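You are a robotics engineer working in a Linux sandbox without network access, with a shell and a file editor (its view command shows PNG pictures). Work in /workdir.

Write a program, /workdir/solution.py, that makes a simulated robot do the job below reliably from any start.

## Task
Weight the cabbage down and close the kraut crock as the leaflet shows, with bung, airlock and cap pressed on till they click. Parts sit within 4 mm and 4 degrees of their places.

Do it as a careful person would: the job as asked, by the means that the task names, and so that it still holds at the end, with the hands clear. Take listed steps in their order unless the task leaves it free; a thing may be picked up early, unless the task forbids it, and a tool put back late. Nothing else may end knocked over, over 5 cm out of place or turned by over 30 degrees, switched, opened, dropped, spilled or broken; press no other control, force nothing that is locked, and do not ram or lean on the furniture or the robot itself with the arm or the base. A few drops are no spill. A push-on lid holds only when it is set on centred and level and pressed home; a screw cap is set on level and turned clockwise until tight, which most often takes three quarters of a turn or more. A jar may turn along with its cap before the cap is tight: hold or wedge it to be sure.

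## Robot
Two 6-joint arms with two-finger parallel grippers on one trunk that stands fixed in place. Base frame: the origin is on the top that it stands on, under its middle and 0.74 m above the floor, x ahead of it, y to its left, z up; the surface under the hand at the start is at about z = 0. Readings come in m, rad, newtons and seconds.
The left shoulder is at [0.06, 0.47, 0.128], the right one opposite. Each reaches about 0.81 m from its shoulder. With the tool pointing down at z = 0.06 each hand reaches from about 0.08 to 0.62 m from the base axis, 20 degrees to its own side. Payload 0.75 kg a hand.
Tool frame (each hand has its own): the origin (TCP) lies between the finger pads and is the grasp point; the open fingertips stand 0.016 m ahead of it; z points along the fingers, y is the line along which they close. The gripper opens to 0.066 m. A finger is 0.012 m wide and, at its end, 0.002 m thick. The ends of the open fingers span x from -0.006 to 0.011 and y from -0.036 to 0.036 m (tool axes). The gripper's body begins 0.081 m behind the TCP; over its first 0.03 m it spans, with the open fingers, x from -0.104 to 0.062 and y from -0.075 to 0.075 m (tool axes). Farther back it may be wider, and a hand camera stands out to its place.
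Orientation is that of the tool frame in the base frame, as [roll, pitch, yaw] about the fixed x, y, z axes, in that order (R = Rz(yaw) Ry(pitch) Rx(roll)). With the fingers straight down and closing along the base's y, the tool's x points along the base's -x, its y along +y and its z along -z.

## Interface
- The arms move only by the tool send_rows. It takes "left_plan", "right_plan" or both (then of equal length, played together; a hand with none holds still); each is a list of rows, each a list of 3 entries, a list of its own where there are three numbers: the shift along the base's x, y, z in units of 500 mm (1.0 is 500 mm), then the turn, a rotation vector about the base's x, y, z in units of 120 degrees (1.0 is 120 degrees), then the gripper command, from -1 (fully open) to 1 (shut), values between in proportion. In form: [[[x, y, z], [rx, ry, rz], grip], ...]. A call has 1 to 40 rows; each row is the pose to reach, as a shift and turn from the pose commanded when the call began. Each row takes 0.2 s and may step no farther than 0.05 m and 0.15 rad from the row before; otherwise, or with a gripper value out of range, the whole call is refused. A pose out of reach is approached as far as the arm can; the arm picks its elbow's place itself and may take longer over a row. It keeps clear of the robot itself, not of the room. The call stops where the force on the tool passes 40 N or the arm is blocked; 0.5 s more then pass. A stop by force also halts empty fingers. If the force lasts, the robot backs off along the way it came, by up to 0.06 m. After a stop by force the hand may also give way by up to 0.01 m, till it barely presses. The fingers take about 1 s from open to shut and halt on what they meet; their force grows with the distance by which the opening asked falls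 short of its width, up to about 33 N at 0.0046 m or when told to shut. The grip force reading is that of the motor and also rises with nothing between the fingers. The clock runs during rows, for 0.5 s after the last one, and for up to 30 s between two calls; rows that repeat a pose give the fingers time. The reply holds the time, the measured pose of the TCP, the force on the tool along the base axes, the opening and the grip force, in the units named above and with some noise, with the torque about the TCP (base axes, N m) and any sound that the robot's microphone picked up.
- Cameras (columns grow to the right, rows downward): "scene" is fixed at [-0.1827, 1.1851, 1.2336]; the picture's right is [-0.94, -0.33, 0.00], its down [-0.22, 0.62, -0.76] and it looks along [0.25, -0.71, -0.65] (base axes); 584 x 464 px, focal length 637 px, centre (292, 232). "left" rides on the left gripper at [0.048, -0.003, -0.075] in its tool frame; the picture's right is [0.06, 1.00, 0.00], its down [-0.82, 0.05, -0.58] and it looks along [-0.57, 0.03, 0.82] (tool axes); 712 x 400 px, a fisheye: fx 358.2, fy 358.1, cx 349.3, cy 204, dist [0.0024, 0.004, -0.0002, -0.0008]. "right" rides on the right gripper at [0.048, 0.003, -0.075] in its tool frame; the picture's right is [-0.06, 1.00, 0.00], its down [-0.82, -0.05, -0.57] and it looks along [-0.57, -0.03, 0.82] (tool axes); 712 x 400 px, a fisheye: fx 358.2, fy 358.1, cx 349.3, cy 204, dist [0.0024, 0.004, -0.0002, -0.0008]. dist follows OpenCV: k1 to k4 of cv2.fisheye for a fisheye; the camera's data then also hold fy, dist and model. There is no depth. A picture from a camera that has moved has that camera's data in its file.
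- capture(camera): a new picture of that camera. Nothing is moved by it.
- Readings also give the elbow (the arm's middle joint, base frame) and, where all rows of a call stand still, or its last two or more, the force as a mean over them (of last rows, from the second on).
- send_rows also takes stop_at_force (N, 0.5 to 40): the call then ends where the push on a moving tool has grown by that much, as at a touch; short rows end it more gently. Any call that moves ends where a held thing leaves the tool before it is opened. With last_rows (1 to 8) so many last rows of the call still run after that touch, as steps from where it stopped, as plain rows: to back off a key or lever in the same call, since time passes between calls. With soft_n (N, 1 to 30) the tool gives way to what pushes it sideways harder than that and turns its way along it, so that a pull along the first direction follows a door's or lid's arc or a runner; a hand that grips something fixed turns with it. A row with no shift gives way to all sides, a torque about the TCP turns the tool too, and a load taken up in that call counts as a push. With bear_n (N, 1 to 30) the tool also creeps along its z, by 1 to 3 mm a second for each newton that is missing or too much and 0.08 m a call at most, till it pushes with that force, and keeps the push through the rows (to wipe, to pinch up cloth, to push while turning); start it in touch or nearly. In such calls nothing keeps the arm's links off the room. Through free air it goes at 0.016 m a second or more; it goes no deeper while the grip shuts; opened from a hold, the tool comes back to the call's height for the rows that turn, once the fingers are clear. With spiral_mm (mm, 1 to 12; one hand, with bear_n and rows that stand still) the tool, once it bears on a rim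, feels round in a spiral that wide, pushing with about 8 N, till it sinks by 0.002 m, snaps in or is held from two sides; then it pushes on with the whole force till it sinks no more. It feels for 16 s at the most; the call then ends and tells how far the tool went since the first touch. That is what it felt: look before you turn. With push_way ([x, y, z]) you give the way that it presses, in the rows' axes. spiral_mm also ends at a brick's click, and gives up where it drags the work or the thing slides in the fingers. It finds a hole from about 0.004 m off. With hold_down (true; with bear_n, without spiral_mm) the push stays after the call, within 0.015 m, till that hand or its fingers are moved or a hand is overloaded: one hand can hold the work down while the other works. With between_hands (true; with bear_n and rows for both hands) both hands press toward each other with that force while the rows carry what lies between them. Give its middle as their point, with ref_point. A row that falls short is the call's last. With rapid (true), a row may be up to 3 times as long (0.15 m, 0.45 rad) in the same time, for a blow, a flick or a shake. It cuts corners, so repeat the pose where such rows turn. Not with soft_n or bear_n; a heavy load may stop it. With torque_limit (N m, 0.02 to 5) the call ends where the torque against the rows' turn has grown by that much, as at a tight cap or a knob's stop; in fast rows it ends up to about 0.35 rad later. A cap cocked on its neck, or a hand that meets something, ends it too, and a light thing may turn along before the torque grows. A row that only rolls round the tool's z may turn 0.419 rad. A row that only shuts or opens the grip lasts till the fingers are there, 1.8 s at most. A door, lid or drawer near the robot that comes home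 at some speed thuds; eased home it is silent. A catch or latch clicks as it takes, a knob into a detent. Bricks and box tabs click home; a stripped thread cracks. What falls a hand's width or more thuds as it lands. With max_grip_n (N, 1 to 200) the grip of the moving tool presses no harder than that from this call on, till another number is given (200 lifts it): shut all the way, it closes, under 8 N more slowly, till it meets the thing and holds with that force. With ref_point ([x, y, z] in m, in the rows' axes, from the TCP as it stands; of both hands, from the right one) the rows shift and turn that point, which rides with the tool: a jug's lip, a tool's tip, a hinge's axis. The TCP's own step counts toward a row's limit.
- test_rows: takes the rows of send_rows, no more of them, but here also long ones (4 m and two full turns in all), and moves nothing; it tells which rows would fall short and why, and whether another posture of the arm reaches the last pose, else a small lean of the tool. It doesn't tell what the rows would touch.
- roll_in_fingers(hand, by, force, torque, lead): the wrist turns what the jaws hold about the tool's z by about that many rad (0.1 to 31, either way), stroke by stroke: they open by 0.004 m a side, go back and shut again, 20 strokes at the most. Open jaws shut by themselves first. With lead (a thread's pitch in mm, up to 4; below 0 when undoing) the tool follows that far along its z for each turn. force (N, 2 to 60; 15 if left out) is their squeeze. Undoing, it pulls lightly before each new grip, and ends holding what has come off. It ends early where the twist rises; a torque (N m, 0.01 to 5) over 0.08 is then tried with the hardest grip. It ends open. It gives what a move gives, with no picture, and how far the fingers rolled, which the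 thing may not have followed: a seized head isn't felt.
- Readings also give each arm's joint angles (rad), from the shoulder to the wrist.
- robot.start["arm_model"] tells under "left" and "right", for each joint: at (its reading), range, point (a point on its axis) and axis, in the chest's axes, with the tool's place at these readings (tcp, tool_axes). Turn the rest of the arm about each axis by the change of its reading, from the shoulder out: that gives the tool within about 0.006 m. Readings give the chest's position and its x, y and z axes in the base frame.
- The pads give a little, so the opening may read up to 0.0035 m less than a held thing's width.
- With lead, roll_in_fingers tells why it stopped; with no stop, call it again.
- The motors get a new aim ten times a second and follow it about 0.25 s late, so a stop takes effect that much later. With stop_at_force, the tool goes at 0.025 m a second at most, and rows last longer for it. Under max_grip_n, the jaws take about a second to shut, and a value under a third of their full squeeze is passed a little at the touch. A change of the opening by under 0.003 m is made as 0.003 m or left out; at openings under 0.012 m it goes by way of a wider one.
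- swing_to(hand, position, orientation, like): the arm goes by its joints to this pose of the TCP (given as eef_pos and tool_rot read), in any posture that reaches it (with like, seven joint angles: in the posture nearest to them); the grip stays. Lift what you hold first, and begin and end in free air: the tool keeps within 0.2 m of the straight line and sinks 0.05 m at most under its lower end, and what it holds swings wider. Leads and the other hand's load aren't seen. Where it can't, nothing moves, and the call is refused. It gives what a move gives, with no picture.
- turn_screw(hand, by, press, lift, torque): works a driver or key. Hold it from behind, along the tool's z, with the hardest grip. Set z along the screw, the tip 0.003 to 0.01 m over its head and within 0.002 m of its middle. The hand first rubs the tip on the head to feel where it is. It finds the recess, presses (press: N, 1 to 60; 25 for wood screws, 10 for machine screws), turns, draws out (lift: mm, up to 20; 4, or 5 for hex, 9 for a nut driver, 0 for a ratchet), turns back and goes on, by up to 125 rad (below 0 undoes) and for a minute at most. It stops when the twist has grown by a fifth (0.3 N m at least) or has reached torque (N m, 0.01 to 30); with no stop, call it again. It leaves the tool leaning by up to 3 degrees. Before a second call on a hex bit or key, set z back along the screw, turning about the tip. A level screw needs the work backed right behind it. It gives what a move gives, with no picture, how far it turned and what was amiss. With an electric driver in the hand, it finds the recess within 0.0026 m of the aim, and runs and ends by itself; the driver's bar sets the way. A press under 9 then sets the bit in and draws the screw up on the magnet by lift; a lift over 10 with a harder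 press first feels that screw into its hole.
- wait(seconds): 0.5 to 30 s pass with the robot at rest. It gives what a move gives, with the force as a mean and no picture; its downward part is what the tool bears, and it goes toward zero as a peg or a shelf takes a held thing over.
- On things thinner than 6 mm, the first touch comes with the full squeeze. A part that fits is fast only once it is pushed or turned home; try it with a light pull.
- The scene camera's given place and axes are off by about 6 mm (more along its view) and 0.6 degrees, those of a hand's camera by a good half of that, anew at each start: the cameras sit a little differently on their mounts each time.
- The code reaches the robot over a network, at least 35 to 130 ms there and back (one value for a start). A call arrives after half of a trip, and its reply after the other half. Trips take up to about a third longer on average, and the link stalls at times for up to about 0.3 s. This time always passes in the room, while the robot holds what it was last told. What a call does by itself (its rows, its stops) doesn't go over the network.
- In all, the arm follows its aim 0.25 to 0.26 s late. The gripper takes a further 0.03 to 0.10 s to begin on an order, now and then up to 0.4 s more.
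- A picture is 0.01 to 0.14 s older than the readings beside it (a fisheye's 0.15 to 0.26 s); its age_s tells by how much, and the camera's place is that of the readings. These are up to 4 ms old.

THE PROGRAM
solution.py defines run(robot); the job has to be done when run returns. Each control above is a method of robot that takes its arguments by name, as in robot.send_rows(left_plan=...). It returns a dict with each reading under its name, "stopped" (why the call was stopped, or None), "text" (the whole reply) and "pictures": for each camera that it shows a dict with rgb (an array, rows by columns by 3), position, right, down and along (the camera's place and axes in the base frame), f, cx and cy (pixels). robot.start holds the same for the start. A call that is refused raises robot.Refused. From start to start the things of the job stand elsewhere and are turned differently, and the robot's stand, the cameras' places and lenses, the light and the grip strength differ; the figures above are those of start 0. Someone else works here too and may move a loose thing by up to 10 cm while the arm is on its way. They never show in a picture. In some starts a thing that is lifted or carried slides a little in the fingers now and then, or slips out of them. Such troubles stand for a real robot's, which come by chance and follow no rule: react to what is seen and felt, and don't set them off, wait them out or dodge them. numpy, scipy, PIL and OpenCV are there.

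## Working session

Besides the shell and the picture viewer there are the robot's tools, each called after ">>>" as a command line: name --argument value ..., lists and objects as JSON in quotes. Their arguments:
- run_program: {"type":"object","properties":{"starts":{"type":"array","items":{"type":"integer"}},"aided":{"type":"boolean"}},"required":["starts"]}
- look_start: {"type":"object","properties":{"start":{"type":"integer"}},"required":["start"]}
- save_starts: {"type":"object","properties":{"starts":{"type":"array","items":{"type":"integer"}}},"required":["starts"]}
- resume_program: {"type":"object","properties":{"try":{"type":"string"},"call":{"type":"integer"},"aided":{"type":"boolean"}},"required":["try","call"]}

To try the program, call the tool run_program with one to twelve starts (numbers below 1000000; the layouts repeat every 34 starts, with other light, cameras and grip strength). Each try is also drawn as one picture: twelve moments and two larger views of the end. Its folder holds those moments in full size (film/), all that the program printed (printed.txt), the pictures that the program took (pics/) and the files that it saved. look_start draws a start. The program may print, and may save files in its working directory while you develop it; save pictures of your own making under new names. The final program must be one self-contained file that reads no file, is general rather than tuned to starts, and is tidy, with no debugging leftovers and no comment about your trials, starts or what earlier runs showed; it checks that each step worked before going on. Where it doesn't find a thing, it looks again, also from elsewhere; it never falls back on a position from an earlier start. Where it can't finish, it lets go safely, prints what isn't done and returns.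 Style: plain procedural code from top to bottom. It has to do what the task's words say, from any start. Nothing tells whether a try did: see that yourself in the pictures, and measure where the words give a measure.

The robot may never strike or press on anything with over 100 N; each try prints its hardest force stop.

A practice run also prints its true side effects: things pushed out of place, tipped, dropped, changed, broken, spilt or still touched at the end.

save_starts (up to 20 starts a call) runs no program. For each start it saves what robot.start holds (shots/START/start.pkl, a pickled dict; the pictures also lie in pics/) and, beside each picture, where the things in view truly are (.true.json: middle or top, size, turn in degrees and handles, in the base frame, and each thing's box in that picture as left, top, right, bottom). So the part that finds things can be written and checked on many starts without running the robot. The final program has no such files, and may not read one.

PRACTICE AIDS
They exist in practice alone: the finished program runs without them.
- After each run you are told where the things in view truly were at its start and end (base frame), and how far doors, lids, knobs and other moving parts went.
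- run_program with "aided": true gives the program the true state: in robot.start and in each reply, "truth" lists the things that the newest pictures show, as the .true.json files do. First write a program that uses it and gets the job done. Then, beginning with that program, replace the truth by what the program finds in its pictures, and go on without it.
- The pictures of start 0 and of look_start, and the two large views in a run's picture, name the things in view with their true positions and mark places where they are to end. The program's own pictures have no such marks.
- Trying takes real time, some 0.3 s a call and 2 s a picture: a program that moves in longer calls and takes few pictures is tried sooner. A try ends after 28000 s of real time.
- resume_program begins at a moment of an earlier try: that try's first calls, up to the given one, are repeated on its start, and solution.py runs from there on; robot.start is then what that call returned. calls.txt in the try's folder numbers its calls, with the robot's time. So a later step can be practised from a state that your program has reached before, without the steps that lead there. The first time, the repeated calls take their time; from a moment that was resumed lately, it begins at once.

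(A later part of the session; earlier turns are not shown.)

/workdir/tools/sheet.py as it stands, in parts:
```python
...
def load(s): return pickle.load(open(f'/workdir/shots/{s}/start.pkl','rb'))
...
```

View /workdir/view/scene1.jpg

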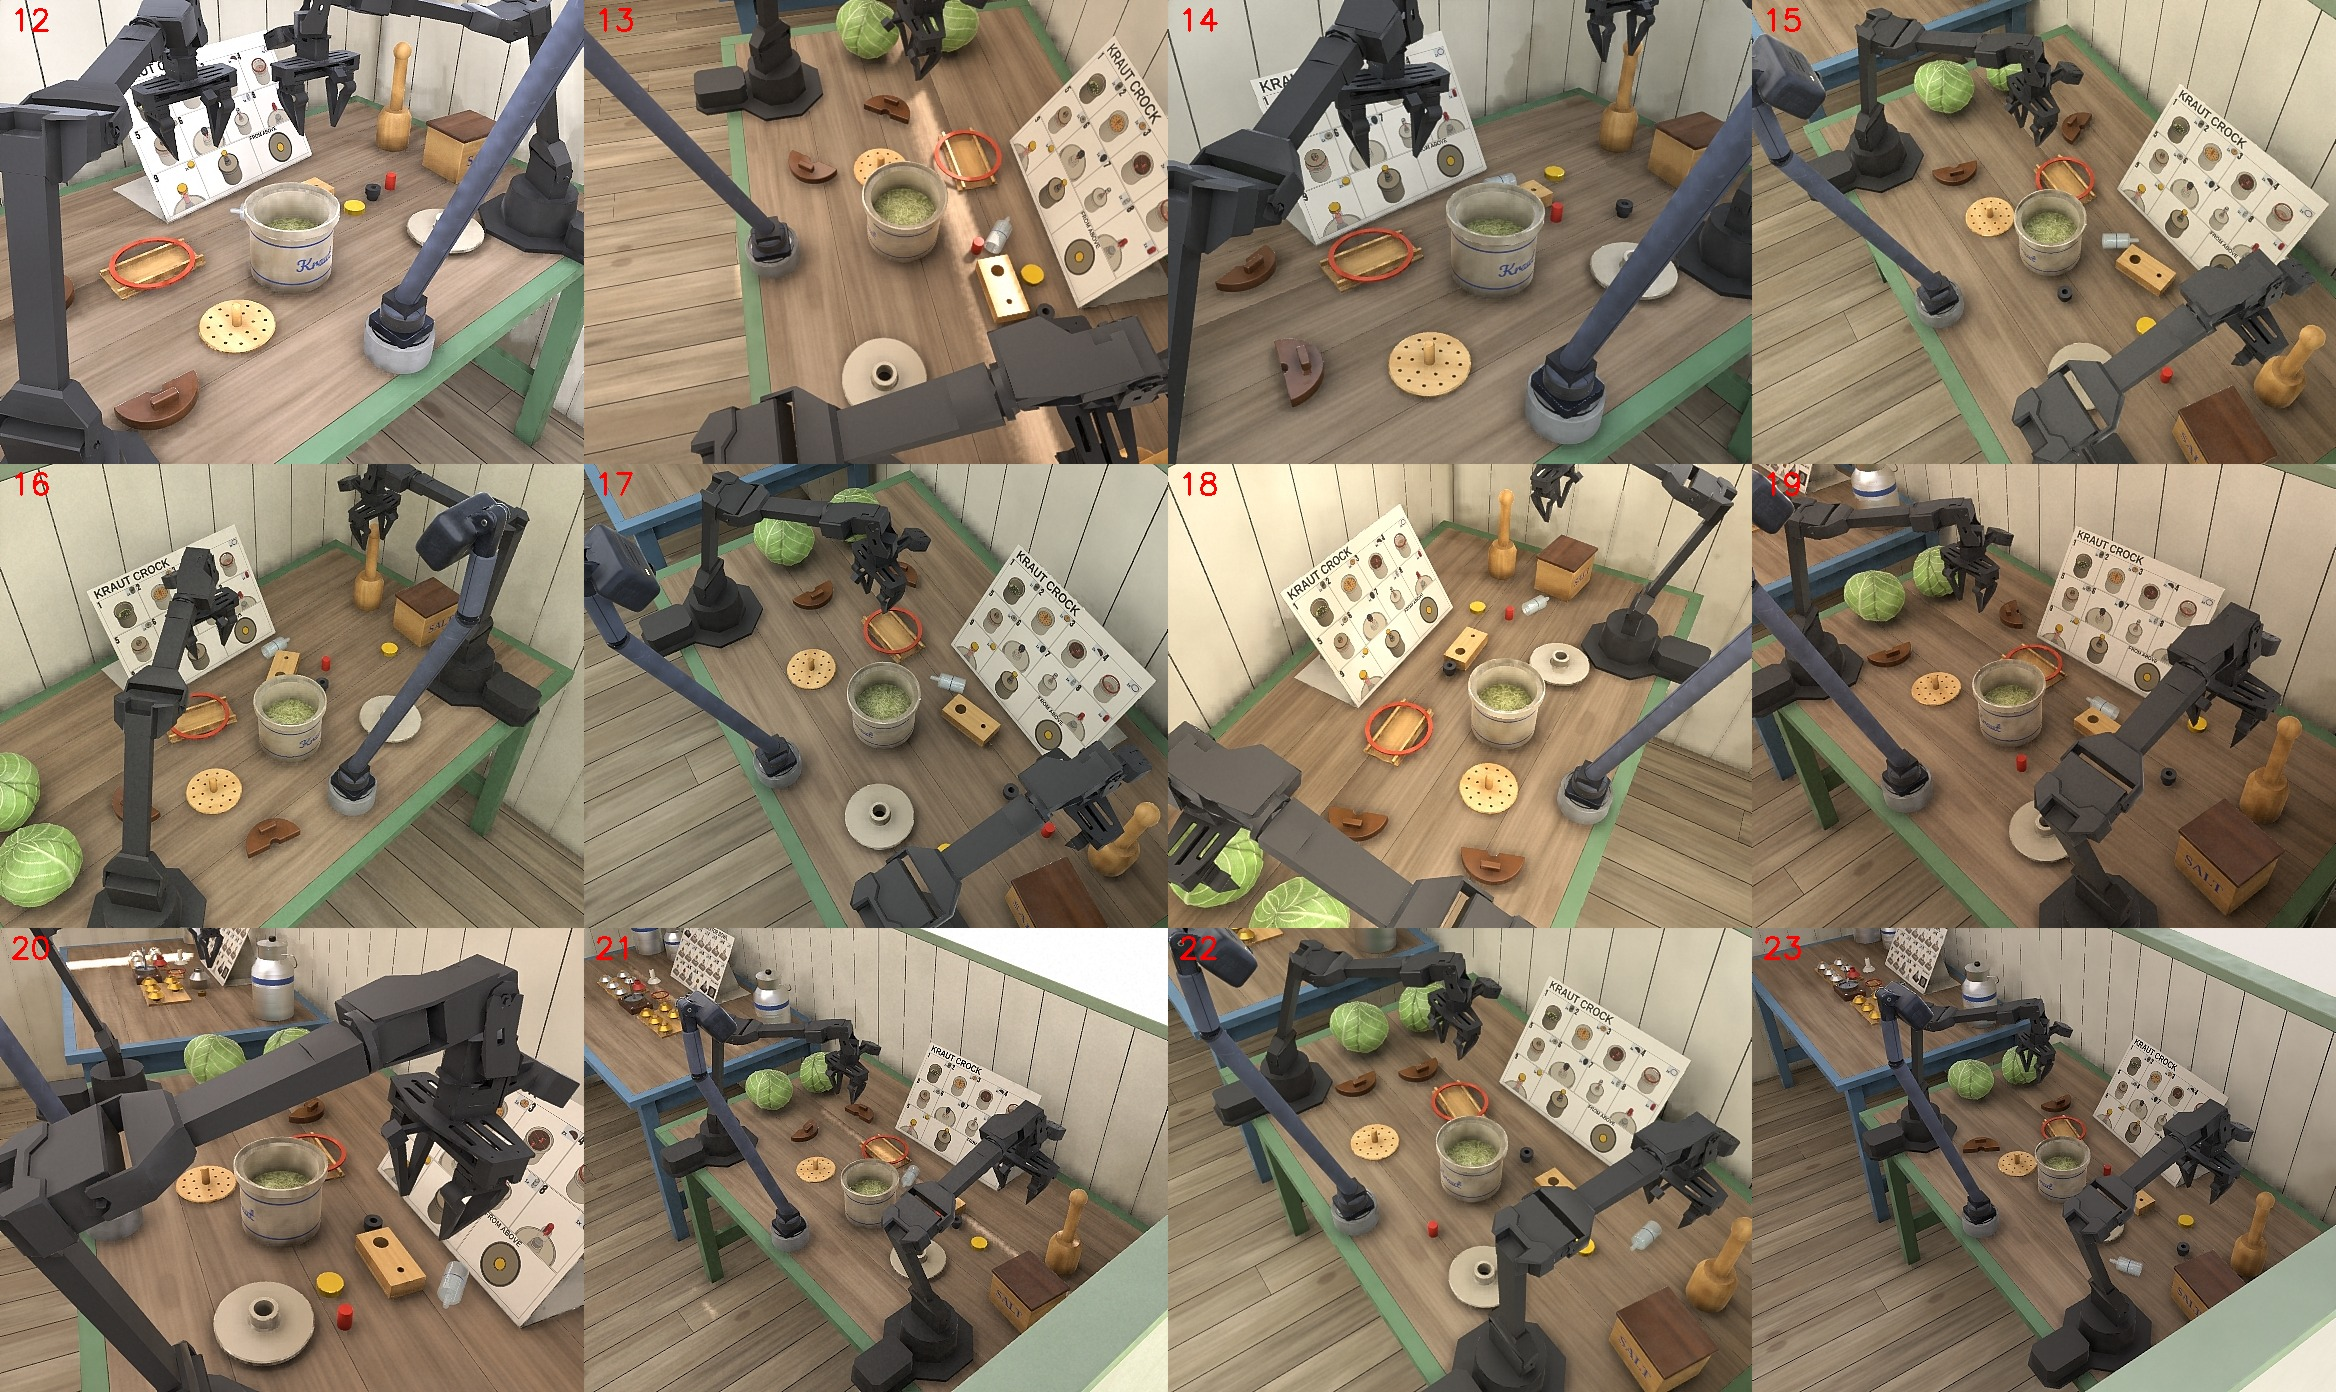

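View /workdir/runs/003_start5/pics/000_scene.png

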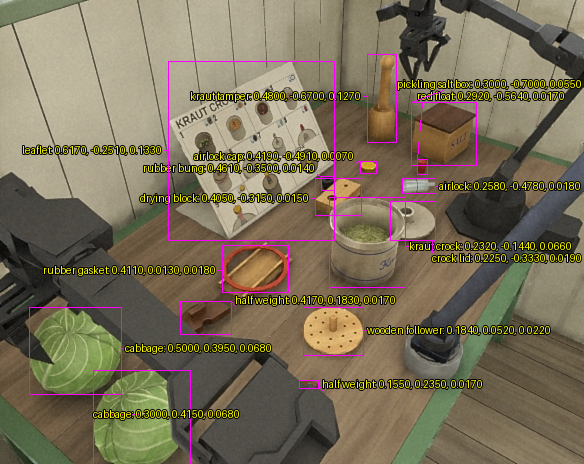

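```bash
cd /workdir; cat > tools/lay.py <<'E'
import json,pickle,collections,numpy as np
def things(s):
    T={}
    for c in ('scene','left','right'):
        for t in json.load(open(f'/workdir/shots/{s}/pics/000_{c}.true.json'))['things']:
            T[(t['name'],tuple(t['centre']))]=t
    return list(T.values())
if __name__=='__main__':
  R=collections.defaultdict(list)
  for s in range(34):
    for t in things(s): R[t['name']].append((s,*t['centre'],t['yaw'],t['tilt'],*t['size']))
  for k,v in R.items():
    v=np.array(v); print(k,len(v),'min',v[:,1:].min(0),'max',v[:,1:].max(0))
  for k in ('kraut crock','airlock','leaflet'):
    print(k); print([tuple(np.round(x[:5],3).tolist()) for x in R[k]])
E
python3 tools/lay.py; ls runs runs/*
```

```text
kraut crock 34 min [ 1.75e-01 -1.46e-01  6.60e-02 -1.76e+02  0.00e+00  1.56e-01  1.56e-01
  1.32e-01] max [2.80e-01 1.00e-01 6.60e-02 1.80e+02 0.00e+00 1.56e-01 1.56e-01 1.32e-01]
wooden follower 34 min [ 1.02e-01  4.40e-02  2.20e-02 -1.79e+02  0.00e+00  1.18e-01  1.18e-01
  4.30e-02] max [2.60e-01 2.49e-01 2.20e-02 1.75e+02 0.00e+00 1.18e-01 1.18e-01 4.30e-02]
half weight 68 min [ 4.50e-02  1.27e-01  1.70e-02 -1.77e+02  0.00e+00  1.16e-01  5.60e-02
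  3.30e-02] max [5.61e-01 4.59e-01 1.70e-02 1.80e+02 0.00e+00 1.16e-01 5.60e-02 3.30e-02]
rubber gasket 34 min [ 3.47e-01  1.30e-02  1.80e-02 -1.20e+02  0.00e+00  1.45e-01  1.45e-01
  4.00e-03] max [ 4.51e-01  2.73e-01  1.80e-02 -6.90e+01  0.00e+00  1.45e-01  1.45e-01
  4.00e-03]
crock lid 34 min [ 8.70e-02 -4.13e-01  1.90e-02 -1.79e+02  0.00e+00  1.44e-01  1.44e-01
  3.70e-02] max [ 2.78e-01 -1.54e-01  1.90e-02  1.76e+02  0.00e+00  1.44e-01  1.44e-01
  3.70e-02]
red float 34 min [ 1.15e-01 -5.64e-01  1.70e-02 -1.79e+02  0.00e+00  2.20e-02  2.20e-02
  3.30e-02] max [ 4.93e-01 -3.70e-02  1.70e-02  1.68e+02  0.00e+00  2.20e-02  2.20e-02
  3.30e-02]
rubber bung 34 min [ 2.41e-01 -4.85e-01  1.40e-02 -1.70e+02  0.00e+00  3.20e-02  3.00e-02
  2.80e-02] max [4.83e-01 2.70e-02 1.40e-02 1.76e+02 1.80e+02 3.20e-02 3.00e-02 2.80e-02]
airlock 34 min [ 7.80e-02 -5.14e-01  1.80e-02 -1.74e+02  9.00e+01  3.50e-02  3.50e-02
  8.20e-02] max [ 5.13e-01 -2.00e-03  1.80e-02  1.59e+02  9.00e+01  3.50e-02  3.50e-02
  8.20e-02]
airlock cap 34 min [ 1.33e-01 -5.61e-01  7.00e-03 -1.73e+02  0.00e+00  4.30e-02  4.30e-02
  1.30e-02] max [ 5.80e-01 -2.80e-02  7.00e-03  1.76e+02  0.00e+00  4.30e-02  4.30e-02
  1.30e-02]
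kraut tamper 25 min [ 4.30e-01 -6.70e-01  1.27e-01 -9.00e+01  0.00e+00  8.00e-02  8.00e-02
  2.53e-01] max [ 4.80e-01 -5.20e-01  1.27e-01 -9.00e+01  0.00e+00  8.00e-02  8.00e-02
  2.53e-01]
ring rest 29 min [ 3.47e-01  2.60e-02  8.00e-03 -1.20e+02  0.00e+00  1.61e-01  8.70e-02
  1.60e-02] max [ 4.51e-01  2.73e-01  8.00e-03 -6.90e+01  0.00e+00  1.61e-01  8.70e-02
  1.60e-02]
pickling salt box 27 min [ 2.50e-01 -7.00e-01  5.50e-02 -9.80e+01  0.00e+00  1.38e-01  1.18e-01
  1.10e-01] max [ 3.00e-01 -5.50e-01  5.50e-02 -9.80e+01  0.00e+00  1.38e-01  1.18e-01
  1.10e-01]
drying block 34 min [ 3.57e-01 -3.15e-01  1.50e-02 -1.12e+02  0.00e+00  1.20e-01  6.00e-02
  3.00e-02] max [ 4.34e-01 -2.60e-02  1.50e-02 -5.50e+01  0.00e+00  1.20e-01  6.00e-02
  3.00e-02]
leaflet 30 min [  0.601  -0.251   0.133 -98.      0.      0.42    0.193   0.265] max [  0.654   0.093   0.133 -83.      0.      0.42    0.193   0.265]
cabbage 19 min [ 3.00e-01  3.95e-01  6.80e-02 -7.00e+01  0.00e+00  1.55e-01  1.47e-01
  1.37e-01] max [ 0.5    0.665  0.068 50.     0.     0.155  0.147  0.137]
kraut crock
[(0.0, 0.238, -0.097, 0.066, -91.0), (1.0, 0.232, -0.001, 0.066, -88.0), (2.0, 0.28, 0.0, 0.066, -90.0), (3.0, 0.28, 0.0, 0.066, -90.0), (4.0, 0.214, -0.062, 0.066, 170.0), (5.0, 0.232, -0.144, 0.066, -92.0), (6.0, 0.277, 0.041, 0.066, -87.0), (7.0, 0.244, -0.01, 0.066, -83.0), (8.0, 0.261, -0.012, 0.066, -88.0), (9.0, 0.233, -0.007, 0.066, -112.0), (10.0, 0.208, 0.026, 0.066, 97.0), (11.0, 0.271, -0.009, 0.066, -93.0), (12.0, 0.248, -0.002, 0.066, -92.0), (13.0, 0.256, 0.001, 0.066, -92.0), (14.0, 0.28, -0.1, 0.066, -90.0), (15.0, 0.28, 0.0, 0.066, -90.0), (16.0, 0.203, -0.012, 0.066, -85.0), (17.0, 0.255, -0.02, 0.066, -81.0), (18.0, 0.222, -0.098, 0.066, 0.0), (19.0, 0.28, 0.0, 0.066, -90.0), (20.0, 0.28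, -0.1, 0.066, -90.0), (21.0, 0.227, -0.059, 0.066, 168.0), (22.0, 0.27, -0.056, 0.066, -85.0), (23.0, 0.272, -0.004, 0.066, -90.0), (24.0, 0.198, -0.035, 0.066, -94.0), (25.0, 0.243, 0.002, 0.066, -81.0), (26.0, 0.249, -0.095, 0.066, -84.0), (27.0, 0.28, -0.05, 0.066, -90.0), (28.0, 0.28, 0.1, 0.066, -90.0), (29.0, 0.27, -0.051, 0.066, 180.0), (30.0, 0.272, -0.01, 0.066, -89.0), (31.0, 0.269, -0.116, 0.066, -1.0), (32.0, 0.28, 0.0, 0.066, -90.0), (33.0, 0.175, -0.146, 0.066, -176.0)]
airlock
[(0.0, 0.46, -0.153, 0.018, -154.0), (1.0, 0.361, -0.418, 0.018, -109.0), (2.0, 0.301, -0.369, 0.018, 159.0), (3.0, 0.078, -0.14, 0.018, -167.0), (4.0, 0.463, -0.205, 0.018, 83.0), (5.0, 0.258, -0.478, 0.018, -137.0), (6.0, 0.4, -0.014, 0.018, -135.0), (7.0, 0.378, -0.364, 0.018, 50.0), (8.0, 0.247, -0.377, 0.018, 92.0), (9.0, 0.446, -0.002, 0.018, -111.0), (10.0, 0.402, -0.304, 0.018, 39.0), (11.0, 0.252, -0.333, 0.018, -113.0), (12.0, 0.422, -0.046, 0.018, 43.0), (13.0, 0.443, -0.047, 0.018, 48.0), (14.0, 0.477, -0.26, 0.018, 81.0), (15.0, 0.428, -0.07, 0.018, -31.0), (16.0, 0.451, -0.196, 0.018, -90.0), (17.0, 0.435, -0.009, 0.018, 130.0), (18.0, 0.32, -0.514, 0.018, -114.0), (19.0, 0.458, -0.111, 0.018, 94.0), (20.0, 0.466, -0.349, 0.018, -137.0), (21.0, 0.395, -0.032, 0.018, -155.0), (22.0, 0.468, -0.406, 0.018, -171.0), (23.0, 0.22, -0.349, 0.018, 121.0), (24.0, 0.48, -0.229, 0.018, -94.0), (25.0, 0.424, -0.377, 0.018, -174.0), (26.0, 0.462, -0.334, 0.018, 89.0), (27.0, 0.447, -0.306, 0.018, 40.0), (28.0, 0.377, -0.088, 0.018, -21.0), (29.0, 0.298, -0.411, 0.018, 47.0), (30.0, 0.379, -0.39, 0.018, 10.0), (31.0, 0.41, -0.085, 0.018, 144.0), (32.0, 0.398, -0.294, 0.018, 128.0), (33.0, 0.513, -0.361, 0.018, -138.0)]
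leaflet
[(0.0, 0.641, -0.045, 0.133, -90.0), (1.0, 0.636, 0.007, 0.133, -88.0), (2.0, 0.629, -0.152, 0.133, -86.0), (3.0, 0.634, 0.029, 0.133, -98.0), (4.0, 0.627, -0.107, 0.133, -90.0), (5.0, 0.617, -0.251, 0.133, -93.0), (6.0, 0.638, 0.076, 0.133, -91.0), (7.0, 0.635, 0.017, 0.133, -87.0), (8.0, 0.649, -0.086, 0.133, -94.0), (9.0, 0.638, 0.041, 0.133, -84.0), (10.0, 0.652, -0.003, 0.133, -92.0), (11.0, 0.626, -0.092, 0.133, -88.0), (12.0, 0.63, -0.107, 0.133, -83.0), (13.0, 0.637, -0.022, 0.133, -92.0), (14.0, 0.632, -0.083, 0.133, -84.0), (15.0, 0.626, -0.135, 0.133, -87.0), (16.0, 0.601, -0.028, 0.133, -90.0), (17.0, 0.607, -0.125, 0.133, -90.0), (19.0, 0.654, -0.007, 0.133, -86.0), (21.0, 0.647, -0.011, 0.133, -87.0), (22.0, 0.64, -0.027, 0.133, -85.0), (23.0, 0.65, 0.007, 0.133, -93.0), (24.0, 0.627, -0.011, 0.133, -91.0), (25.0, 0.637, 0.008, 0.133, -93.0), (27.0, 0.623, -0.064, 0.133, -93.0), (28.0, 0.638, 0.093, 0.133, -95.0), (29.0, 0.629, -0.072, 0.133, -92.0), (30.0, 0.644, 0.002, 0.133, -96.0), (31.0, 0.629, -0.067, 0.133, -88.0), (32.0, 0.634, -0.096, 0.133, -96.0)]
runs:
003_start5

runs/003_start5:
pics
```

```bash
cd /workdir; python3 - <<'E'
import sys; sys.path.insert(0,'tools')
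from lay import *
for s in range(34):
    T=things(s)
    g=lambda n:[t for t in T if t['name']==n]
    f=lambda n:' '.join('(%.3f %.3f y%d t%d)'%(*t['centre'][:2],t['yaw'],t['tilt']) for t in g(n))
    print(s,'bung',f('rubber bung'),'float',f('red float'),'cap',f('airlock cap'),'blk',f('drying block'),'W',f('half weight'))
E
```

```text
0 bung (0.451 -0.268 y2 t0) float (0.387 -0.112 y-74 t0) cap (0.309 -0.431 y140 t0) blk (0.404 -0.283 y-95 t0) W (0.122 0.127 y180 t0) (0.487 0.256 y-129 t0)
1 bung (0.252 -0.327 y-138 t0) float (0.203 -0.415 y-146 t0) cap (0.378 -0.273 y90 t0) blk (0.405 -0.165 y-90 t0) W (0.197 0.338 y-14 t0) (0.539 0.336 y-77 t0)
2 bung (0.477 0.027 y-79 t0) float (0.468 -0.295 y133 t0) cap (0.395 -0.385 y144 t0) blk (0.405 -0.165 y-90 t0) W (0.237 0.324 y-122 t0) (0.534 0.372 y-165 t0)
3 bung (0.389 -0.302 y37 t0) float (0.338 -0.343 y-80 t0) cap (0.473 -0.268 y19 t0) blk (0.405 -0.165 y-90 t0) W (0.298 0.355 y-144 t0) (0.458 0.339 y114 t0)
4 bung (0.425 -0.019 y-132 t0) float (0.489 -0.306 y132 t0) cap (0.291 -0.282 y-2 t0) blk (0.405 -0.165 y-90 t0) W (0.305 0.342 y-127 t0) (0.541 0.329 y-8 t0)
5 bung (0.461 -0.350 y18 t0) float (0.292 -0.564 y-147 t0) cap (0.419 -0.491 y176 t0) blk (0.405 -0.315 y-90 t0) W (0.155 0.235 y-83 t0) (0.417 0.183 y-101 t0)
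6 bung (0.242 -0.299 y163 t0) float (0.161 -0.363 y-1 t0) cap (0.461 -0.306 y53 t0) blk (0.411 -0.117 y-87 t0) W (0.325 0.370 y-47 t0) (0.543 0.406 y101 t0)
7 bung (0.353 -0.154 y81 t0) float (0.489 -0.250 y-169 t0) cap (0.287 -0.146 y66 t0) blk (0.405 -0.165 y-90 t0) W (0.257 0.386 y136 t0) (0.450 0.365 y27 t0)
8 bung (0.459 -0.073 y-169 t0) float (0.310 -0.289 y168 t0) cap (0.332 -0.384 y-53 t0) blk (0.405 -0.165 y-90 t0) W (0.426 0.349 y92 t0) (0.086 0.222 y-177 t0)
9 bung (0.457 -0.109 y162 t0) float (0.378 -0.294 y-164 t0) cap (0.516 -0.279 y-135 t0) blk (0.413 -0.177 y-90 t0) W (0.222 0.371 y-156 t0) (0.438 0.381 y172 t0)
10 bung (0.473 -0.248 y-160 t0) float (0.152 -0.202 y30 t0) cap (0.213 -0.404 y-66 t0) blk (0.405 -0.165 y-90 t0) W (0.244 0.393 y-3 t0) (0.478 0.317 y-84 t0)
11 bung (0.413 0.020 y-130 t0) float (0.222 -0.413 y93 t0) cap (0.393 -0.348 y-44 t0) blk (0.405 -0.165 y-90 t0) W (0.244 0.383 y-43 t0) (0.455 0.339 y134 t0)
12 bung (0.329 -0.292 y34 t0) float (0.338 -0.355 y-179 t0) cap (0.319 -0.229 y-160 t0) blk (0.405 -0.165 y-90 t0) W (0.118 0.321 y85 t0) (0.415 0.354 y120 t0)
13 bung (0.463 -0.231 y-163 t0) float (0.390 -0.067 y-87 t0) cap (0.474 -0.146 y74 t0) blk (0.405 -0.165 y-90 t0) W (0.093 0.196 y139 t0) (0.310 0.347 y-39 t0)
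14 bung (0.270 -0.414 y-109 t0) float (0.333 -0.297 y-153 t0) cap (0.456 -0.406 y-51 t0) blk (0.405 -0.265 y-90 t0) W (0.260 0.250 y169 t0) (0.500 0.233 y116 t0)
15 bung (0.241 -0.122 y-49 t0) float (0.312 -0.386 y126 t0) cap (0.347 -0.275 y0 t0) blk (0.428 -0.164 y-73 t0) W (0.201 0.316 y166 t0) (0.545 0.308 y29 t0)
16 bung (0.268 -0.178 y82 t0) float (0.317 -0.241 y-171 t0) cap (0.251 -0.409 y57 t0) blk (0.370 -0.143 y-55 t0) W (0.045 0.192 y-104 t0) (0.279 0.362 y12 t0)
17 bung (0.393 -0.310 y108 t0) float (0.408 -0.416 y26 t0) cap (0.205 -0.351 y-122 t0) blk (0.423 -0.122 y-74 t0) W (0.297 0.384 y-175 t0) (0.530 0.351 y-59 t0)
18 bung (0.405 -0.182 y176 t0) float (0.370 -0.441 y-175 t0) cap (0.459 -0.431 y104 t0) blk (0.405 -0.265 y-90 t0) W (0.357 0.263 y18 t0) (0.096 0.213 y19 t0)
19 bung (0.403 -0.349 y-91 t0) float (0.211 -0.111 y-8 t0) cap (0.580 -0.295 y-57 t0) blk (0.405 -0.165 y-90 t0) W (0.221 0.383 y167 t0) (0.554 0.313 y57 t0)
20 bung (0.420 -0.180 y53 t0) float (0.292 -0.343 y-88 t0) cap (0.300 -0.271 y107 t0) blk (0.405 -0.265 y-90 t0) W (0.209 0.247 y153 t0) (0.474 0.240 y-142 t0)
21 bung (0.372 -0.251 y-97 t0) float (0.341 -0.206 y-87 t0) cap (0.368 -0.340 y-171 t0) blk (0.405 -0.165 y-90 t0) W (0.304 0.353 y-158 t0) (0.511 0.330 y-83 t0)
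22 bung (0.413 -0.080 y-75 t0) float (0.115 -0.133 y165 t0) cap (0.357 -0.346 y-130 t0) blk (0.405 -0.215 y-90 t0) W (0.209 0.364 y179 t0) (0.374 0.319 y176 t0)
23 bung (0.378 -0.394 y-69 t0) float (0.416 -0.037 y0 t0) cap (0.465 -0.318 y-38 t0) blk (0.405 -0.165 y-90 t0) W (0.176 0.298 y-29 t0) (0.508 0.333 y179 t0)
24 bung (0.373 -0.252 y-98 t0) float (0.486 -0.286 y-157 t0) cap (0.358 -0.358 y34 t0) blk (0.405 -0.165 y-90 t0) W (0.252 0.364 y-27 t0) (0.425 0.376 y175 t0)
25 bung (0.357 -0.284 y-170 t0) float (0.493 -0.141 y-18 t0) cap (0.452 -0.309 y-81 t0) blk (0.405 -0.165 y-90 t0) W (0.263 0.411 y7 t0) (0.545 0.302 y8 t0)
26 bung (0.327 -0.420 y59 t0) float (0.266 -0.345 y112 t0) cap (0.432 -0.506 y152 t0) blk (0.405 -0.265 y-90 t0) W (0.231 0.250 y101 t0) (0.561 0.162 y-81 t0)
27 bung (0.316 -0.433 y-24 t0) float (0.363 -0.334 y-119 t0) cap (0.218 -0.391 y-39 t0) blk (0.404 -0.221 y-88 t0) W (0.415 0.275 y-77 t0) (0.219 0.282 y142 t0)
28 bung (0.340 -0.253 y137 t0) float (0.342 -0.176 y76 t0) cap (0.267 -0.028 y-173 t0) blk (0.434 -0.026 y-112 t0) W (0.336 0.425 y26 t0) (0.497 0.459 y-92 t0)
29 bung (0.371 -0.324 y-114 t70) float (0.380 -0.419 y-177 t0) cap (0.447 -0.033 y-157 t0) blk (0.357 -0.238 y-73 t0) W (0.379 0.356 y31 t0) (0.202 0.390 y41 t0)
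30 bung (0.483 -0.152 y-82 t180) float (0.417 -0.073 y11 t0) cap (0.133 -0.316 y45 t0) blk (0.396 -0.192 y-75 t0) W (0.301 0.293 y171 t0) (0.456 0.339 y159 t0)
31 bung (0.395 -0.485 y-63 t0) float (0.409 -0.149 y-92 t0) cap (0.382 -0.377 y-151 t0) blk (0.405 -0.265 y-90 t0) W (0.225 0.286 y-148 t0) (0.417 0.259 y-23 t0)
32 bung (0.430 0.007 y44 t0) float (0.408 -0.380 y149 t0) cap (0.323 -0.132 y152 t0) blk (0.405 -0.165 y-90 t0) W (0.254 0.346 y58 t0) (0.422 0.360 y-31 t0)
33 bung (0.305 -0.013 y43 t0) float (0.439 -0.472 y-142 t0) cap (0.396 -0.561 y-111 t0) blk (0.429 -0.313 y-66 t0) W (0.263 0.189 y-87 t0) (0.395 0.158 y-5 t0)
```

```bash
cd /workdir
cat > tools/base.py <<'E'
import numpy as np, os, sys, time
from scipy.spatial.transform import Rotation as Rot
def rpy(v): return Rot.from_euler('xyz',v).as_matrix()
def rv(v): return Rot.from_rotvec(v).as_matrix()
def logR(R): return Rot.from_matrix(R).as_rotvec()
DOWN=np.diag([-1.,1,-1])
def Rz(a): return rv([0,0,np.radians(a)])
def Ry(a): return rv([0,np.radians(a),0])
def Rx(a): return rv([np.radians(a),0,0])
class S: pass
def init(robot):
    S.robot=robot; S.r=robot.start; S.grip={'left':-1.,'right':-1.}
def pose(h): return np.array(S.r[h+'_eef_pos']),rpy(S.r[h+'_tool_rot'])
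def rel(h,d,w=(0,0,0),grip=None,step=0.04,hold=0,n=None,**kw):
    d=np.array(d,float);w=np.array(w,float)
    if grip is not None: S.grip[h]=grip
    n=n or max(1,int(np.ceil(max(np.linalg.norm(d)/step,np.linalg.norm(w)/0.14))))
    rows=[[(d*(i+1)/n/0.5).tolist(),(w*(i+1)/n/np.radians(120)).tolist(),S.grip[h]] for i in range(n)]
    rows+= [rows[-1]]*hold
    S.r=S.robot.send_rows(**{h+'_plan':rows},**kw)
    return S.r
def go(h,p,R,it=1,**kw):
    for i in range(it):
        p0,R0=pose(h)
        rel(h,np.array(p)-p0,logR(R@R0.T),**kw)
        p1,R1=pose(h)
        print('go',h,np.round(p,3),'err mm',np.round((p1-p)*1000,1),'deg',np.round(np.degrees(logR(R1@R.T)),1),'F',S.r[h+'_contact_force'],S.r['stopped'],S.r['time'])
def cap(c):
    r=S.robot.capture(camera=c); return r
E
cat > solution.py <<'E'
import sys,os
sys.path.insert(0,'/workdir/tools')
def run(robot):
    print(os.getcwd(), os.listdir('.'), os.path.exists('/workdir/tools/base.py'), dir(robot))
    import base as B
    from base import go,DOWN,Ry,Rz,S,cap
    B.init(robot)
    T={t['name']:t for t in robot.start['truth']}
    print(robot.start['truth'])
    lx,ly,_=T['leaflet']['centre']
    for dy in (0.1,0.0,-0.1):
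      for z,x in ((0.30,0.50),(0.22,0.47)):
        go('left',[x,ly+dy,z],Ry(-25)@DOWN)
        print({k:(v if k not in('pictures','truth') else (list(v) if k=='pictures' else 0)) for k,v in S.r.items()})
        r=cap('left')
        print(r.keys(), r['text'])
E
```

```text
(no output)
```

>>> run_program --starts '[6]' --aided true

```text
start 6: the program ran to its end; ended at 9 s after 12 calls; force stops 0; side effects: none; picture: runs/004_start6/film.png
truly, at the start (base frame, m): kraut crock middle [0.277, 0.041, 0.066], turned -87.0 degrees; wooden follower middle [0.229, 0.218, 0.022], turned -87.0 degrees; half weight middle [0.325, 0.37, 0.017], turned -47.0 degrees; half weight middle [0.543, 0.406, 0.017], turned 101.0 degrees; rubber gasket middle [0.42, 0.205, 0.018], turned -90.0 degrees; crock lid middle [0.2, -0.165, 0.019], turned 155.0 degrees; red float middle [0.161, -0.363, 0.017], turned -1.0 degrees; rubber bung middle [0.242, -0.299, 0.014], turned 163.0 degrees; airlock middle [0.4, -0.014, 0.018], turned -135.0 degrees; airlock cap middle [0.461, -0.306, 0.007], turned 53.0 degrees; drying block middle [0.411, -0.117, 0.015], turned -87.0 degrees; ring rest middle [0.42, 0.205, 0.008], turned -90.0 degrees; leaflet middle [0.638, 0.076, 0.133], turned -91.0 degrees
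truly, at the end (base frame, m): kraut crock middle [0.277, 0.041, 0.066], turned -87.0 degrees; wooden follower middle [0.229, 0.218, 0.022], turned -87.0 degrees; half weight middle [0.325, 0.37, 0.017], turned -47.0 degrees; half weight middle [0.543, 0.406, 0.017], turned 101.0 degrees; rubber gasket middle [0.42, 0.205, 0.018], turned -90.0 degrees; crock lid middle [0.2, -0.165, 0.019], turned 155.0 degrees; red float middle [0.161, -0.363, 0.017], turned -1.0 degrees; rubber bung middle [0.242, -0.299, 0.014], turned 163.0 degrees; airlock middle [0.4, -0.014, 0.018], turned -135.0 degrees; airlock cap middle [0.461, -0.306, 0.007], turned 53.0 degrees; leaflet middle [0.638, 0.076, 0.133], turned -91.0 degrees; drying block middle [0.411, -0.117, 0.015], turned -87.0 degrees; ring rest middle [0.42, 0.205, 0.008], turned -90.0 degrees
ce': 0.1, 'right_joint angles': [0.96, 0.672, 0.0, 0.489, -0.002, 1.998, 0.956], 'right_elbow': [0.1939, -0.2788, 0.326], "left joints allow a turn about the tool's z of": [3.84, -2.269], 'chest position': [0.0001, -0.0001, 0.128], 'chest axes': [[1.0, 0.0, 0.0], [0.0, 1.0, 0.0], [0.0, 0.0, 1.0]], 'truth': 0, 'pictures': []}
dict_keys(['stopped', 'text', 'taken', 'truth', 'pictures']) taken
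go left [ 0.47  -0.024  0.22 ] err mm [ 5.2 77.8 17. ] deg [ 0.  -0.1  0.2] F [-3.9, 5.5, -1.5] None 8.6
{'stopped': None, 'text': "time: 8.6\nleft_eef_pos: [0.4752, 0.0538, 0.237]\nleft_tool_rot: [-3.142, 0.438, -3.138]\nleft_contact_force: [-3.9, 5.5, -1.5]\nleft_torque: [-0.21, -0.11, -0.11]\nleft_width: 0.0659\nleft_grasp_force: 0.0\nleft_joint angles: [0.901, 0.85, 0.0, 0.248, -0.346, 1.752, 0.789]\nleft_elbow: [0.224, 0.263, 0.2811]\nleft hand out of reach, approached as far as the arm can: row 1 (row 1: the arm is stretched; short by 0.025 m and 0.0 rad)\nright_eef_pos: [0.3495, -0.0564, 0.2456]\nright_tool_rot: [-3.126, -0.009, -3.138]\nright_contact_force: [6.5, 7.9, 4.9]\nright_torque: [-0.12, 0.2, 0.03]\nright_width: 0.0659\nright_grasp_force: 0.1\nright_joint angles: [0.96, 0.672, 0.0, 0.489, -0.002, 1.998, 0.956]\nright_elbow: [0.1939, -0.2788, 0.326]\nleft joints allow a turn about the tool's z of: [3.84, -2.269]\nchest position: [0.0001, -0.0001, 0.128]\nchest axes: [[1.0, 0.0, 0.0], [0.0, 1.0, 0.0], [0.0, 0.0, 1.0]]", 'time': 8.6, 'left_eef_pos': [0.4752, 0.0538, 0.237], 'left_tool_rot': [-3.142, 0.438, -3.138], 'left_contact_force': [-3.9, 5.5, -1.5], 'left_torque': [-0.21, -0.11, -0.11], 'left_width': 0.0659, 'left_grasp_force': 0.0, 'left_joint angles': [0.901, 0.85, 0.0, 0.248, -0.346, 1.752, 0.789], 'left_elbow': [0.224, 0.263, 0.2811], 'left hand out of reach, approached as far as the arm can': 'row 1 (row 1: the arm is stretched; short by 0.025 m and 0.0 rad)', 'right_eef_pos': [0.3495, -0.0564, 0.2456], 'right_tool_rot': [-3.126, -0.009, -3.138], 'right_contact_force': [6.5, 7.9, 4.9], 'right_torque': [-0.12, 0.2, 0.03], 'right_width': 0.0659, 'right_grasp_force': 0.1, 'right_joint angles': [0.96, 0.672, 0.0, 0.489, -0.002, 1.998, 0.956], 'right_elbow':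 [0.1939, -0.2788, 0.326], "left joints allow a turn about the tool's z of": [3.84, -2.269], 'chest position': [0.0001, -0.0001, 0.128], 'chest axes': [[1.0, 0.0, 0.0], [0.0, 1.0, 0.0], [0.0, 0.0, 1.0]], 'truth': 0, 'pictures': []}
dict_keys(['stopped', 'text', 'taken', 'truth', 'pictures']) taken
```

```bash
cd /workdir; ls -R runs/004_start6; cut -c1-700 runs/004_start6/printed.txt | head -8; grep ^go runs/004_start6/printed.txt; cat runs/004_start6/calls.txt
```

```text
runs/004_start6:
calls.txt
film
film.png
pics
printed.txt
solution.py

runs/004_start6/film:
00_0s.png
01_0s.png
02_0s.png
03_5s.png
04_5s.png
05_5s.png
06_5s.png
07_5s.png
08_5s.png
09_9s.png
10_9s.png
11_9s.png

runs/004_start6/pics:
000_left.json
000_left.png
000_right.json
000_right.png
000_scene.json
000_scene.png
002_left.json
002_left.png
004_left.json
004_left.png
007_left.json
007_left.png
009_left.json
009_left.png
011_left.json
011_left.png
013_left.json
013_left.png
/workdir/runs/004_start6 ['.link', 'solution.py', 'printed.txt', 'pics'] True ['Refused', '__class__', '__delattr__', '__dict__', '__dir__', '__doc__', '__eq__', '__firstlineno__', '__format__', '__ge__', '__getattr__', '__getattribute__', '__getstate__', '__gt__', '__hash__', '__init__', '__init_subclass__', '__le__', '__lt__', '__module__', '__ne__', '__new__', '__reduce__', '__reduce_ex__', '__repr__', '__setattr__', '__sizeof__', '__static_attributes__', '__str__', '__subclasshook__', '__weakref__', '_answer', '_n', 'start']
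[{'name': 'kraut crock', 'centre': [0.277, 0.041, 0.066], 'size': [0.156, 0.156, 0.132], 'yaw': -87.0, 'tilt': 0, 'foot_top_z': [0.0, 0.132]}, {'name': 'wooden follower', 'centre': [0.229, 0.218, 0.022], 'size': [0.118, 0.118, 0.043], 'yaw': -87.0, 'tilt': 0, 'foot_top_z': [0.0, 0.043]}, {'name': 'half weight', 'centre': [0.325, 0.37, 0.017], 'size': [0.116, 0.056, 0.033], 'yaw': -47.0, 'tilt': 0, 'foot_top_z': [0.0, 0.033]}, {'name': 'half weight', 'centre': [0.543, 0.406, 0.017], 'size': [0.116, 0.056, 0.033], 'yaw': 101.0, 'tilt': 0, 'foot_top_z': [0.0, 0.033]}, {'name': 'rubber gasket', 'centre': [0.42, 0.205, 0.018], 'size': [0.145, 0.145, 0.004], 'yaw': -90.0, 'tilt': 0, 'foot_top_z': 
go left [0.5   0.176 0.3  ] err mm [-1.   1.3 -2.8] deg [-0.3  0.7 -0.3] F [-10.8, 8.8, -6.7] None 2.0
{'stopped': None, 'text': "time: 2.0\nleft_eef_pos: [0.499, 0.1773, 0.2972]\nleft_tool_rot: [-3.136, 0.424, 3.139]\nleft_contact_force: [-10.8, 8.8, -6.7]\nleft_torque: [0.08, 0.34, 0.05]\nleft_width: 0.0659\nleft_grasp_force: 0.1\nleft_joint angles: [0.686, 0.431, 0.0, 0.789, -0.258, 1.583, 0.632]\nleft_elbow: [0.1989, 0.3569, 0.376]\nright_eef_pos: [0.3496, -0.0563, 0.2454]\nright_tool_rot: [-3.126, -0.009, -3.138]\nright_contact_force: [7.8, 13.9, 6.5]\nright_torque: [-0.16, 0.27, 0.05]\nright_width: 0.0659\nright_grasp_force: 0.1\nright_joint angles: [0.96, 0.674, 0.0, 0.487, -0.002, 2.0, 0.956]\nright_elbow: [0.194, -0.278, 0.325]\nleft joints allow a turn about the tool's z of: [3.665,
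dict_keys(['stopped', 'text', 'taken', 'truth', 'pictures']) taken
go left [0.47  0.176 0.22 ] err mm [ 2.5 -2.4 -8.1] deg [ 0.9  0.5 -0.2] F [11.9, -10.5, 2.8] None 3.4
{'stopped': None, 'text': "time: 3.4\nleft_eef_pos: [0.4725, 0.1736, 0.2119]\nleft_tool_rot: [3.124, 0.428, 3.131]\nleft_contact_force: [11.9, -10.5, 2.8]\nleft_torque: [0.09, 0.2, 0.09]\nleft_width: 0.0659\nleft_grasp_force: 0.0\nleft_joint angles: [0.737, 0.298, 0.0, 1.283, -0.307, 1.258, 0.78]\nleft_elbow: [0.168, 0.372, 0.397]\nright_eef_pos: [0.3496, -0.0563, 0.2454]\nright_tool_rot: [-3.126, -0.009, -3.138]\nright_contact_force: [7.8, 11.7, 6.2]\nright_torque: [-0.18, 0.23, 0.01]\nright_width: 0.0659\nright_grasp_force: 0.0\nright_joint angles: [0.96, 0.674, 0.0, 0.487, -0.002, 2.0, 0.956]\nright_elbow: [0.194, -0.278, 0.325]\nleft joints allow a turn about the tool's z of: [3.84, -2.2
dict_keys(['stopped', 'text', 'taken', 'truth', 'pictures']) taken
go left [0.5   0.176 0.3  ] err mm [-1.   1.3 -2.8] deg [-0.3  0.7 -0.3] F [-10.8, 8.8, -6.7] None 2.0
go left [0.47  0.176 0.22 ] err mm [ 2.5 -2.4 -8.1] deg [ 0.9  0.5 -0.2] F [11.9, -10.5, 2.8] None 3.4
go left [0.5   0.076 0.3  ] err mm [ -8.6  25.7 -12.9] deg [-0.7 -1.1  0.1] F [-3.9, 6.1, -1.9] None 5.2
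go left [0.47  0.076 0.22 ] err mm [ -2.1  -0.7 -17.8] deg [ 1.7  1.4 -0.1] F [14.9, -18.2, 5.6] None 6.5
go left [ 0.5   -0.024  0.3  ] err mm [-25.7  78.5 -65. ] deg [0.4 0.3 0.3] F [-3.6, 5.1, -1.5] None 7.6
go left [ 0.47  -0.024  0.22 ] err mm [ 5.2 77.8 17. ] deg [ 0.  -0.1  0.2] F [-3.9, 5.5, -1.5] None 8.6
1 2.0 s send_rows
2 2.1 s capture
3 3.4 s send_rows
4 3.5 s capture
5 5.2 s send_rows
6 5.3 s capture
7 6.5 s send_rows
8 6.7 s capture
9 7.6 s send_rows
10 7.7 s capture
11 8.6 s send_rows
12 8.7 s capture
```

```bash
cd /workdir; cat > tools/mont.py <<'E'
import sys,cv2,numpy as np,argparse
a=argparse.ArgumentParser();a.add_argument('f',nargs='+');a.add_argument('-o',default='view/m.jpg');a.add_argument('-c',type=int,default=2);a.add_argument('-s',type=float,default=1);a.add_argument('-r',action='store_true');a.add_argument('-k',default=None)
a=a.parse_args()
ims=[]
for f in a.f:
    im=cv2.imread(f)
    if a.k:
        x0,y0,x1,y1=map(int,a.k.split(','));im=im[y0:y1,x0:x1]
    if a.r: im=im[::-1,::-1]
    im=cv2.resize(im,None,fx=a.s,fy=a.s,interpolation=cv2.INTER_CUBIC if a.s>1 else cv2.INTER_AREA)
    cv2.putText(im,f.split('/')[-1][:-4],(4,14),0,.5,(255,255,0),1); ims.append(im)
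H=max(i.shape[0] for i in ims);W=max(i.shape[1] for i in ims)
ims=[cv2.copyMakeBorder(i,0,H-i.shape[0],0,W-i.shape[1],0) for i in ims]
while len(ims)%a.c: ims.append(ims[0]*0)
cv2.imwrite(a.o,np.vstack([np.hstack(ims[i:i+a.c]) for i in range(0,len(ims),a.c)]),[1,93])
E
python3 tools/mont.py -r -s 1.4 runs/004_start6/pics/00[2479]_left.png
```

```text
(no output)
```

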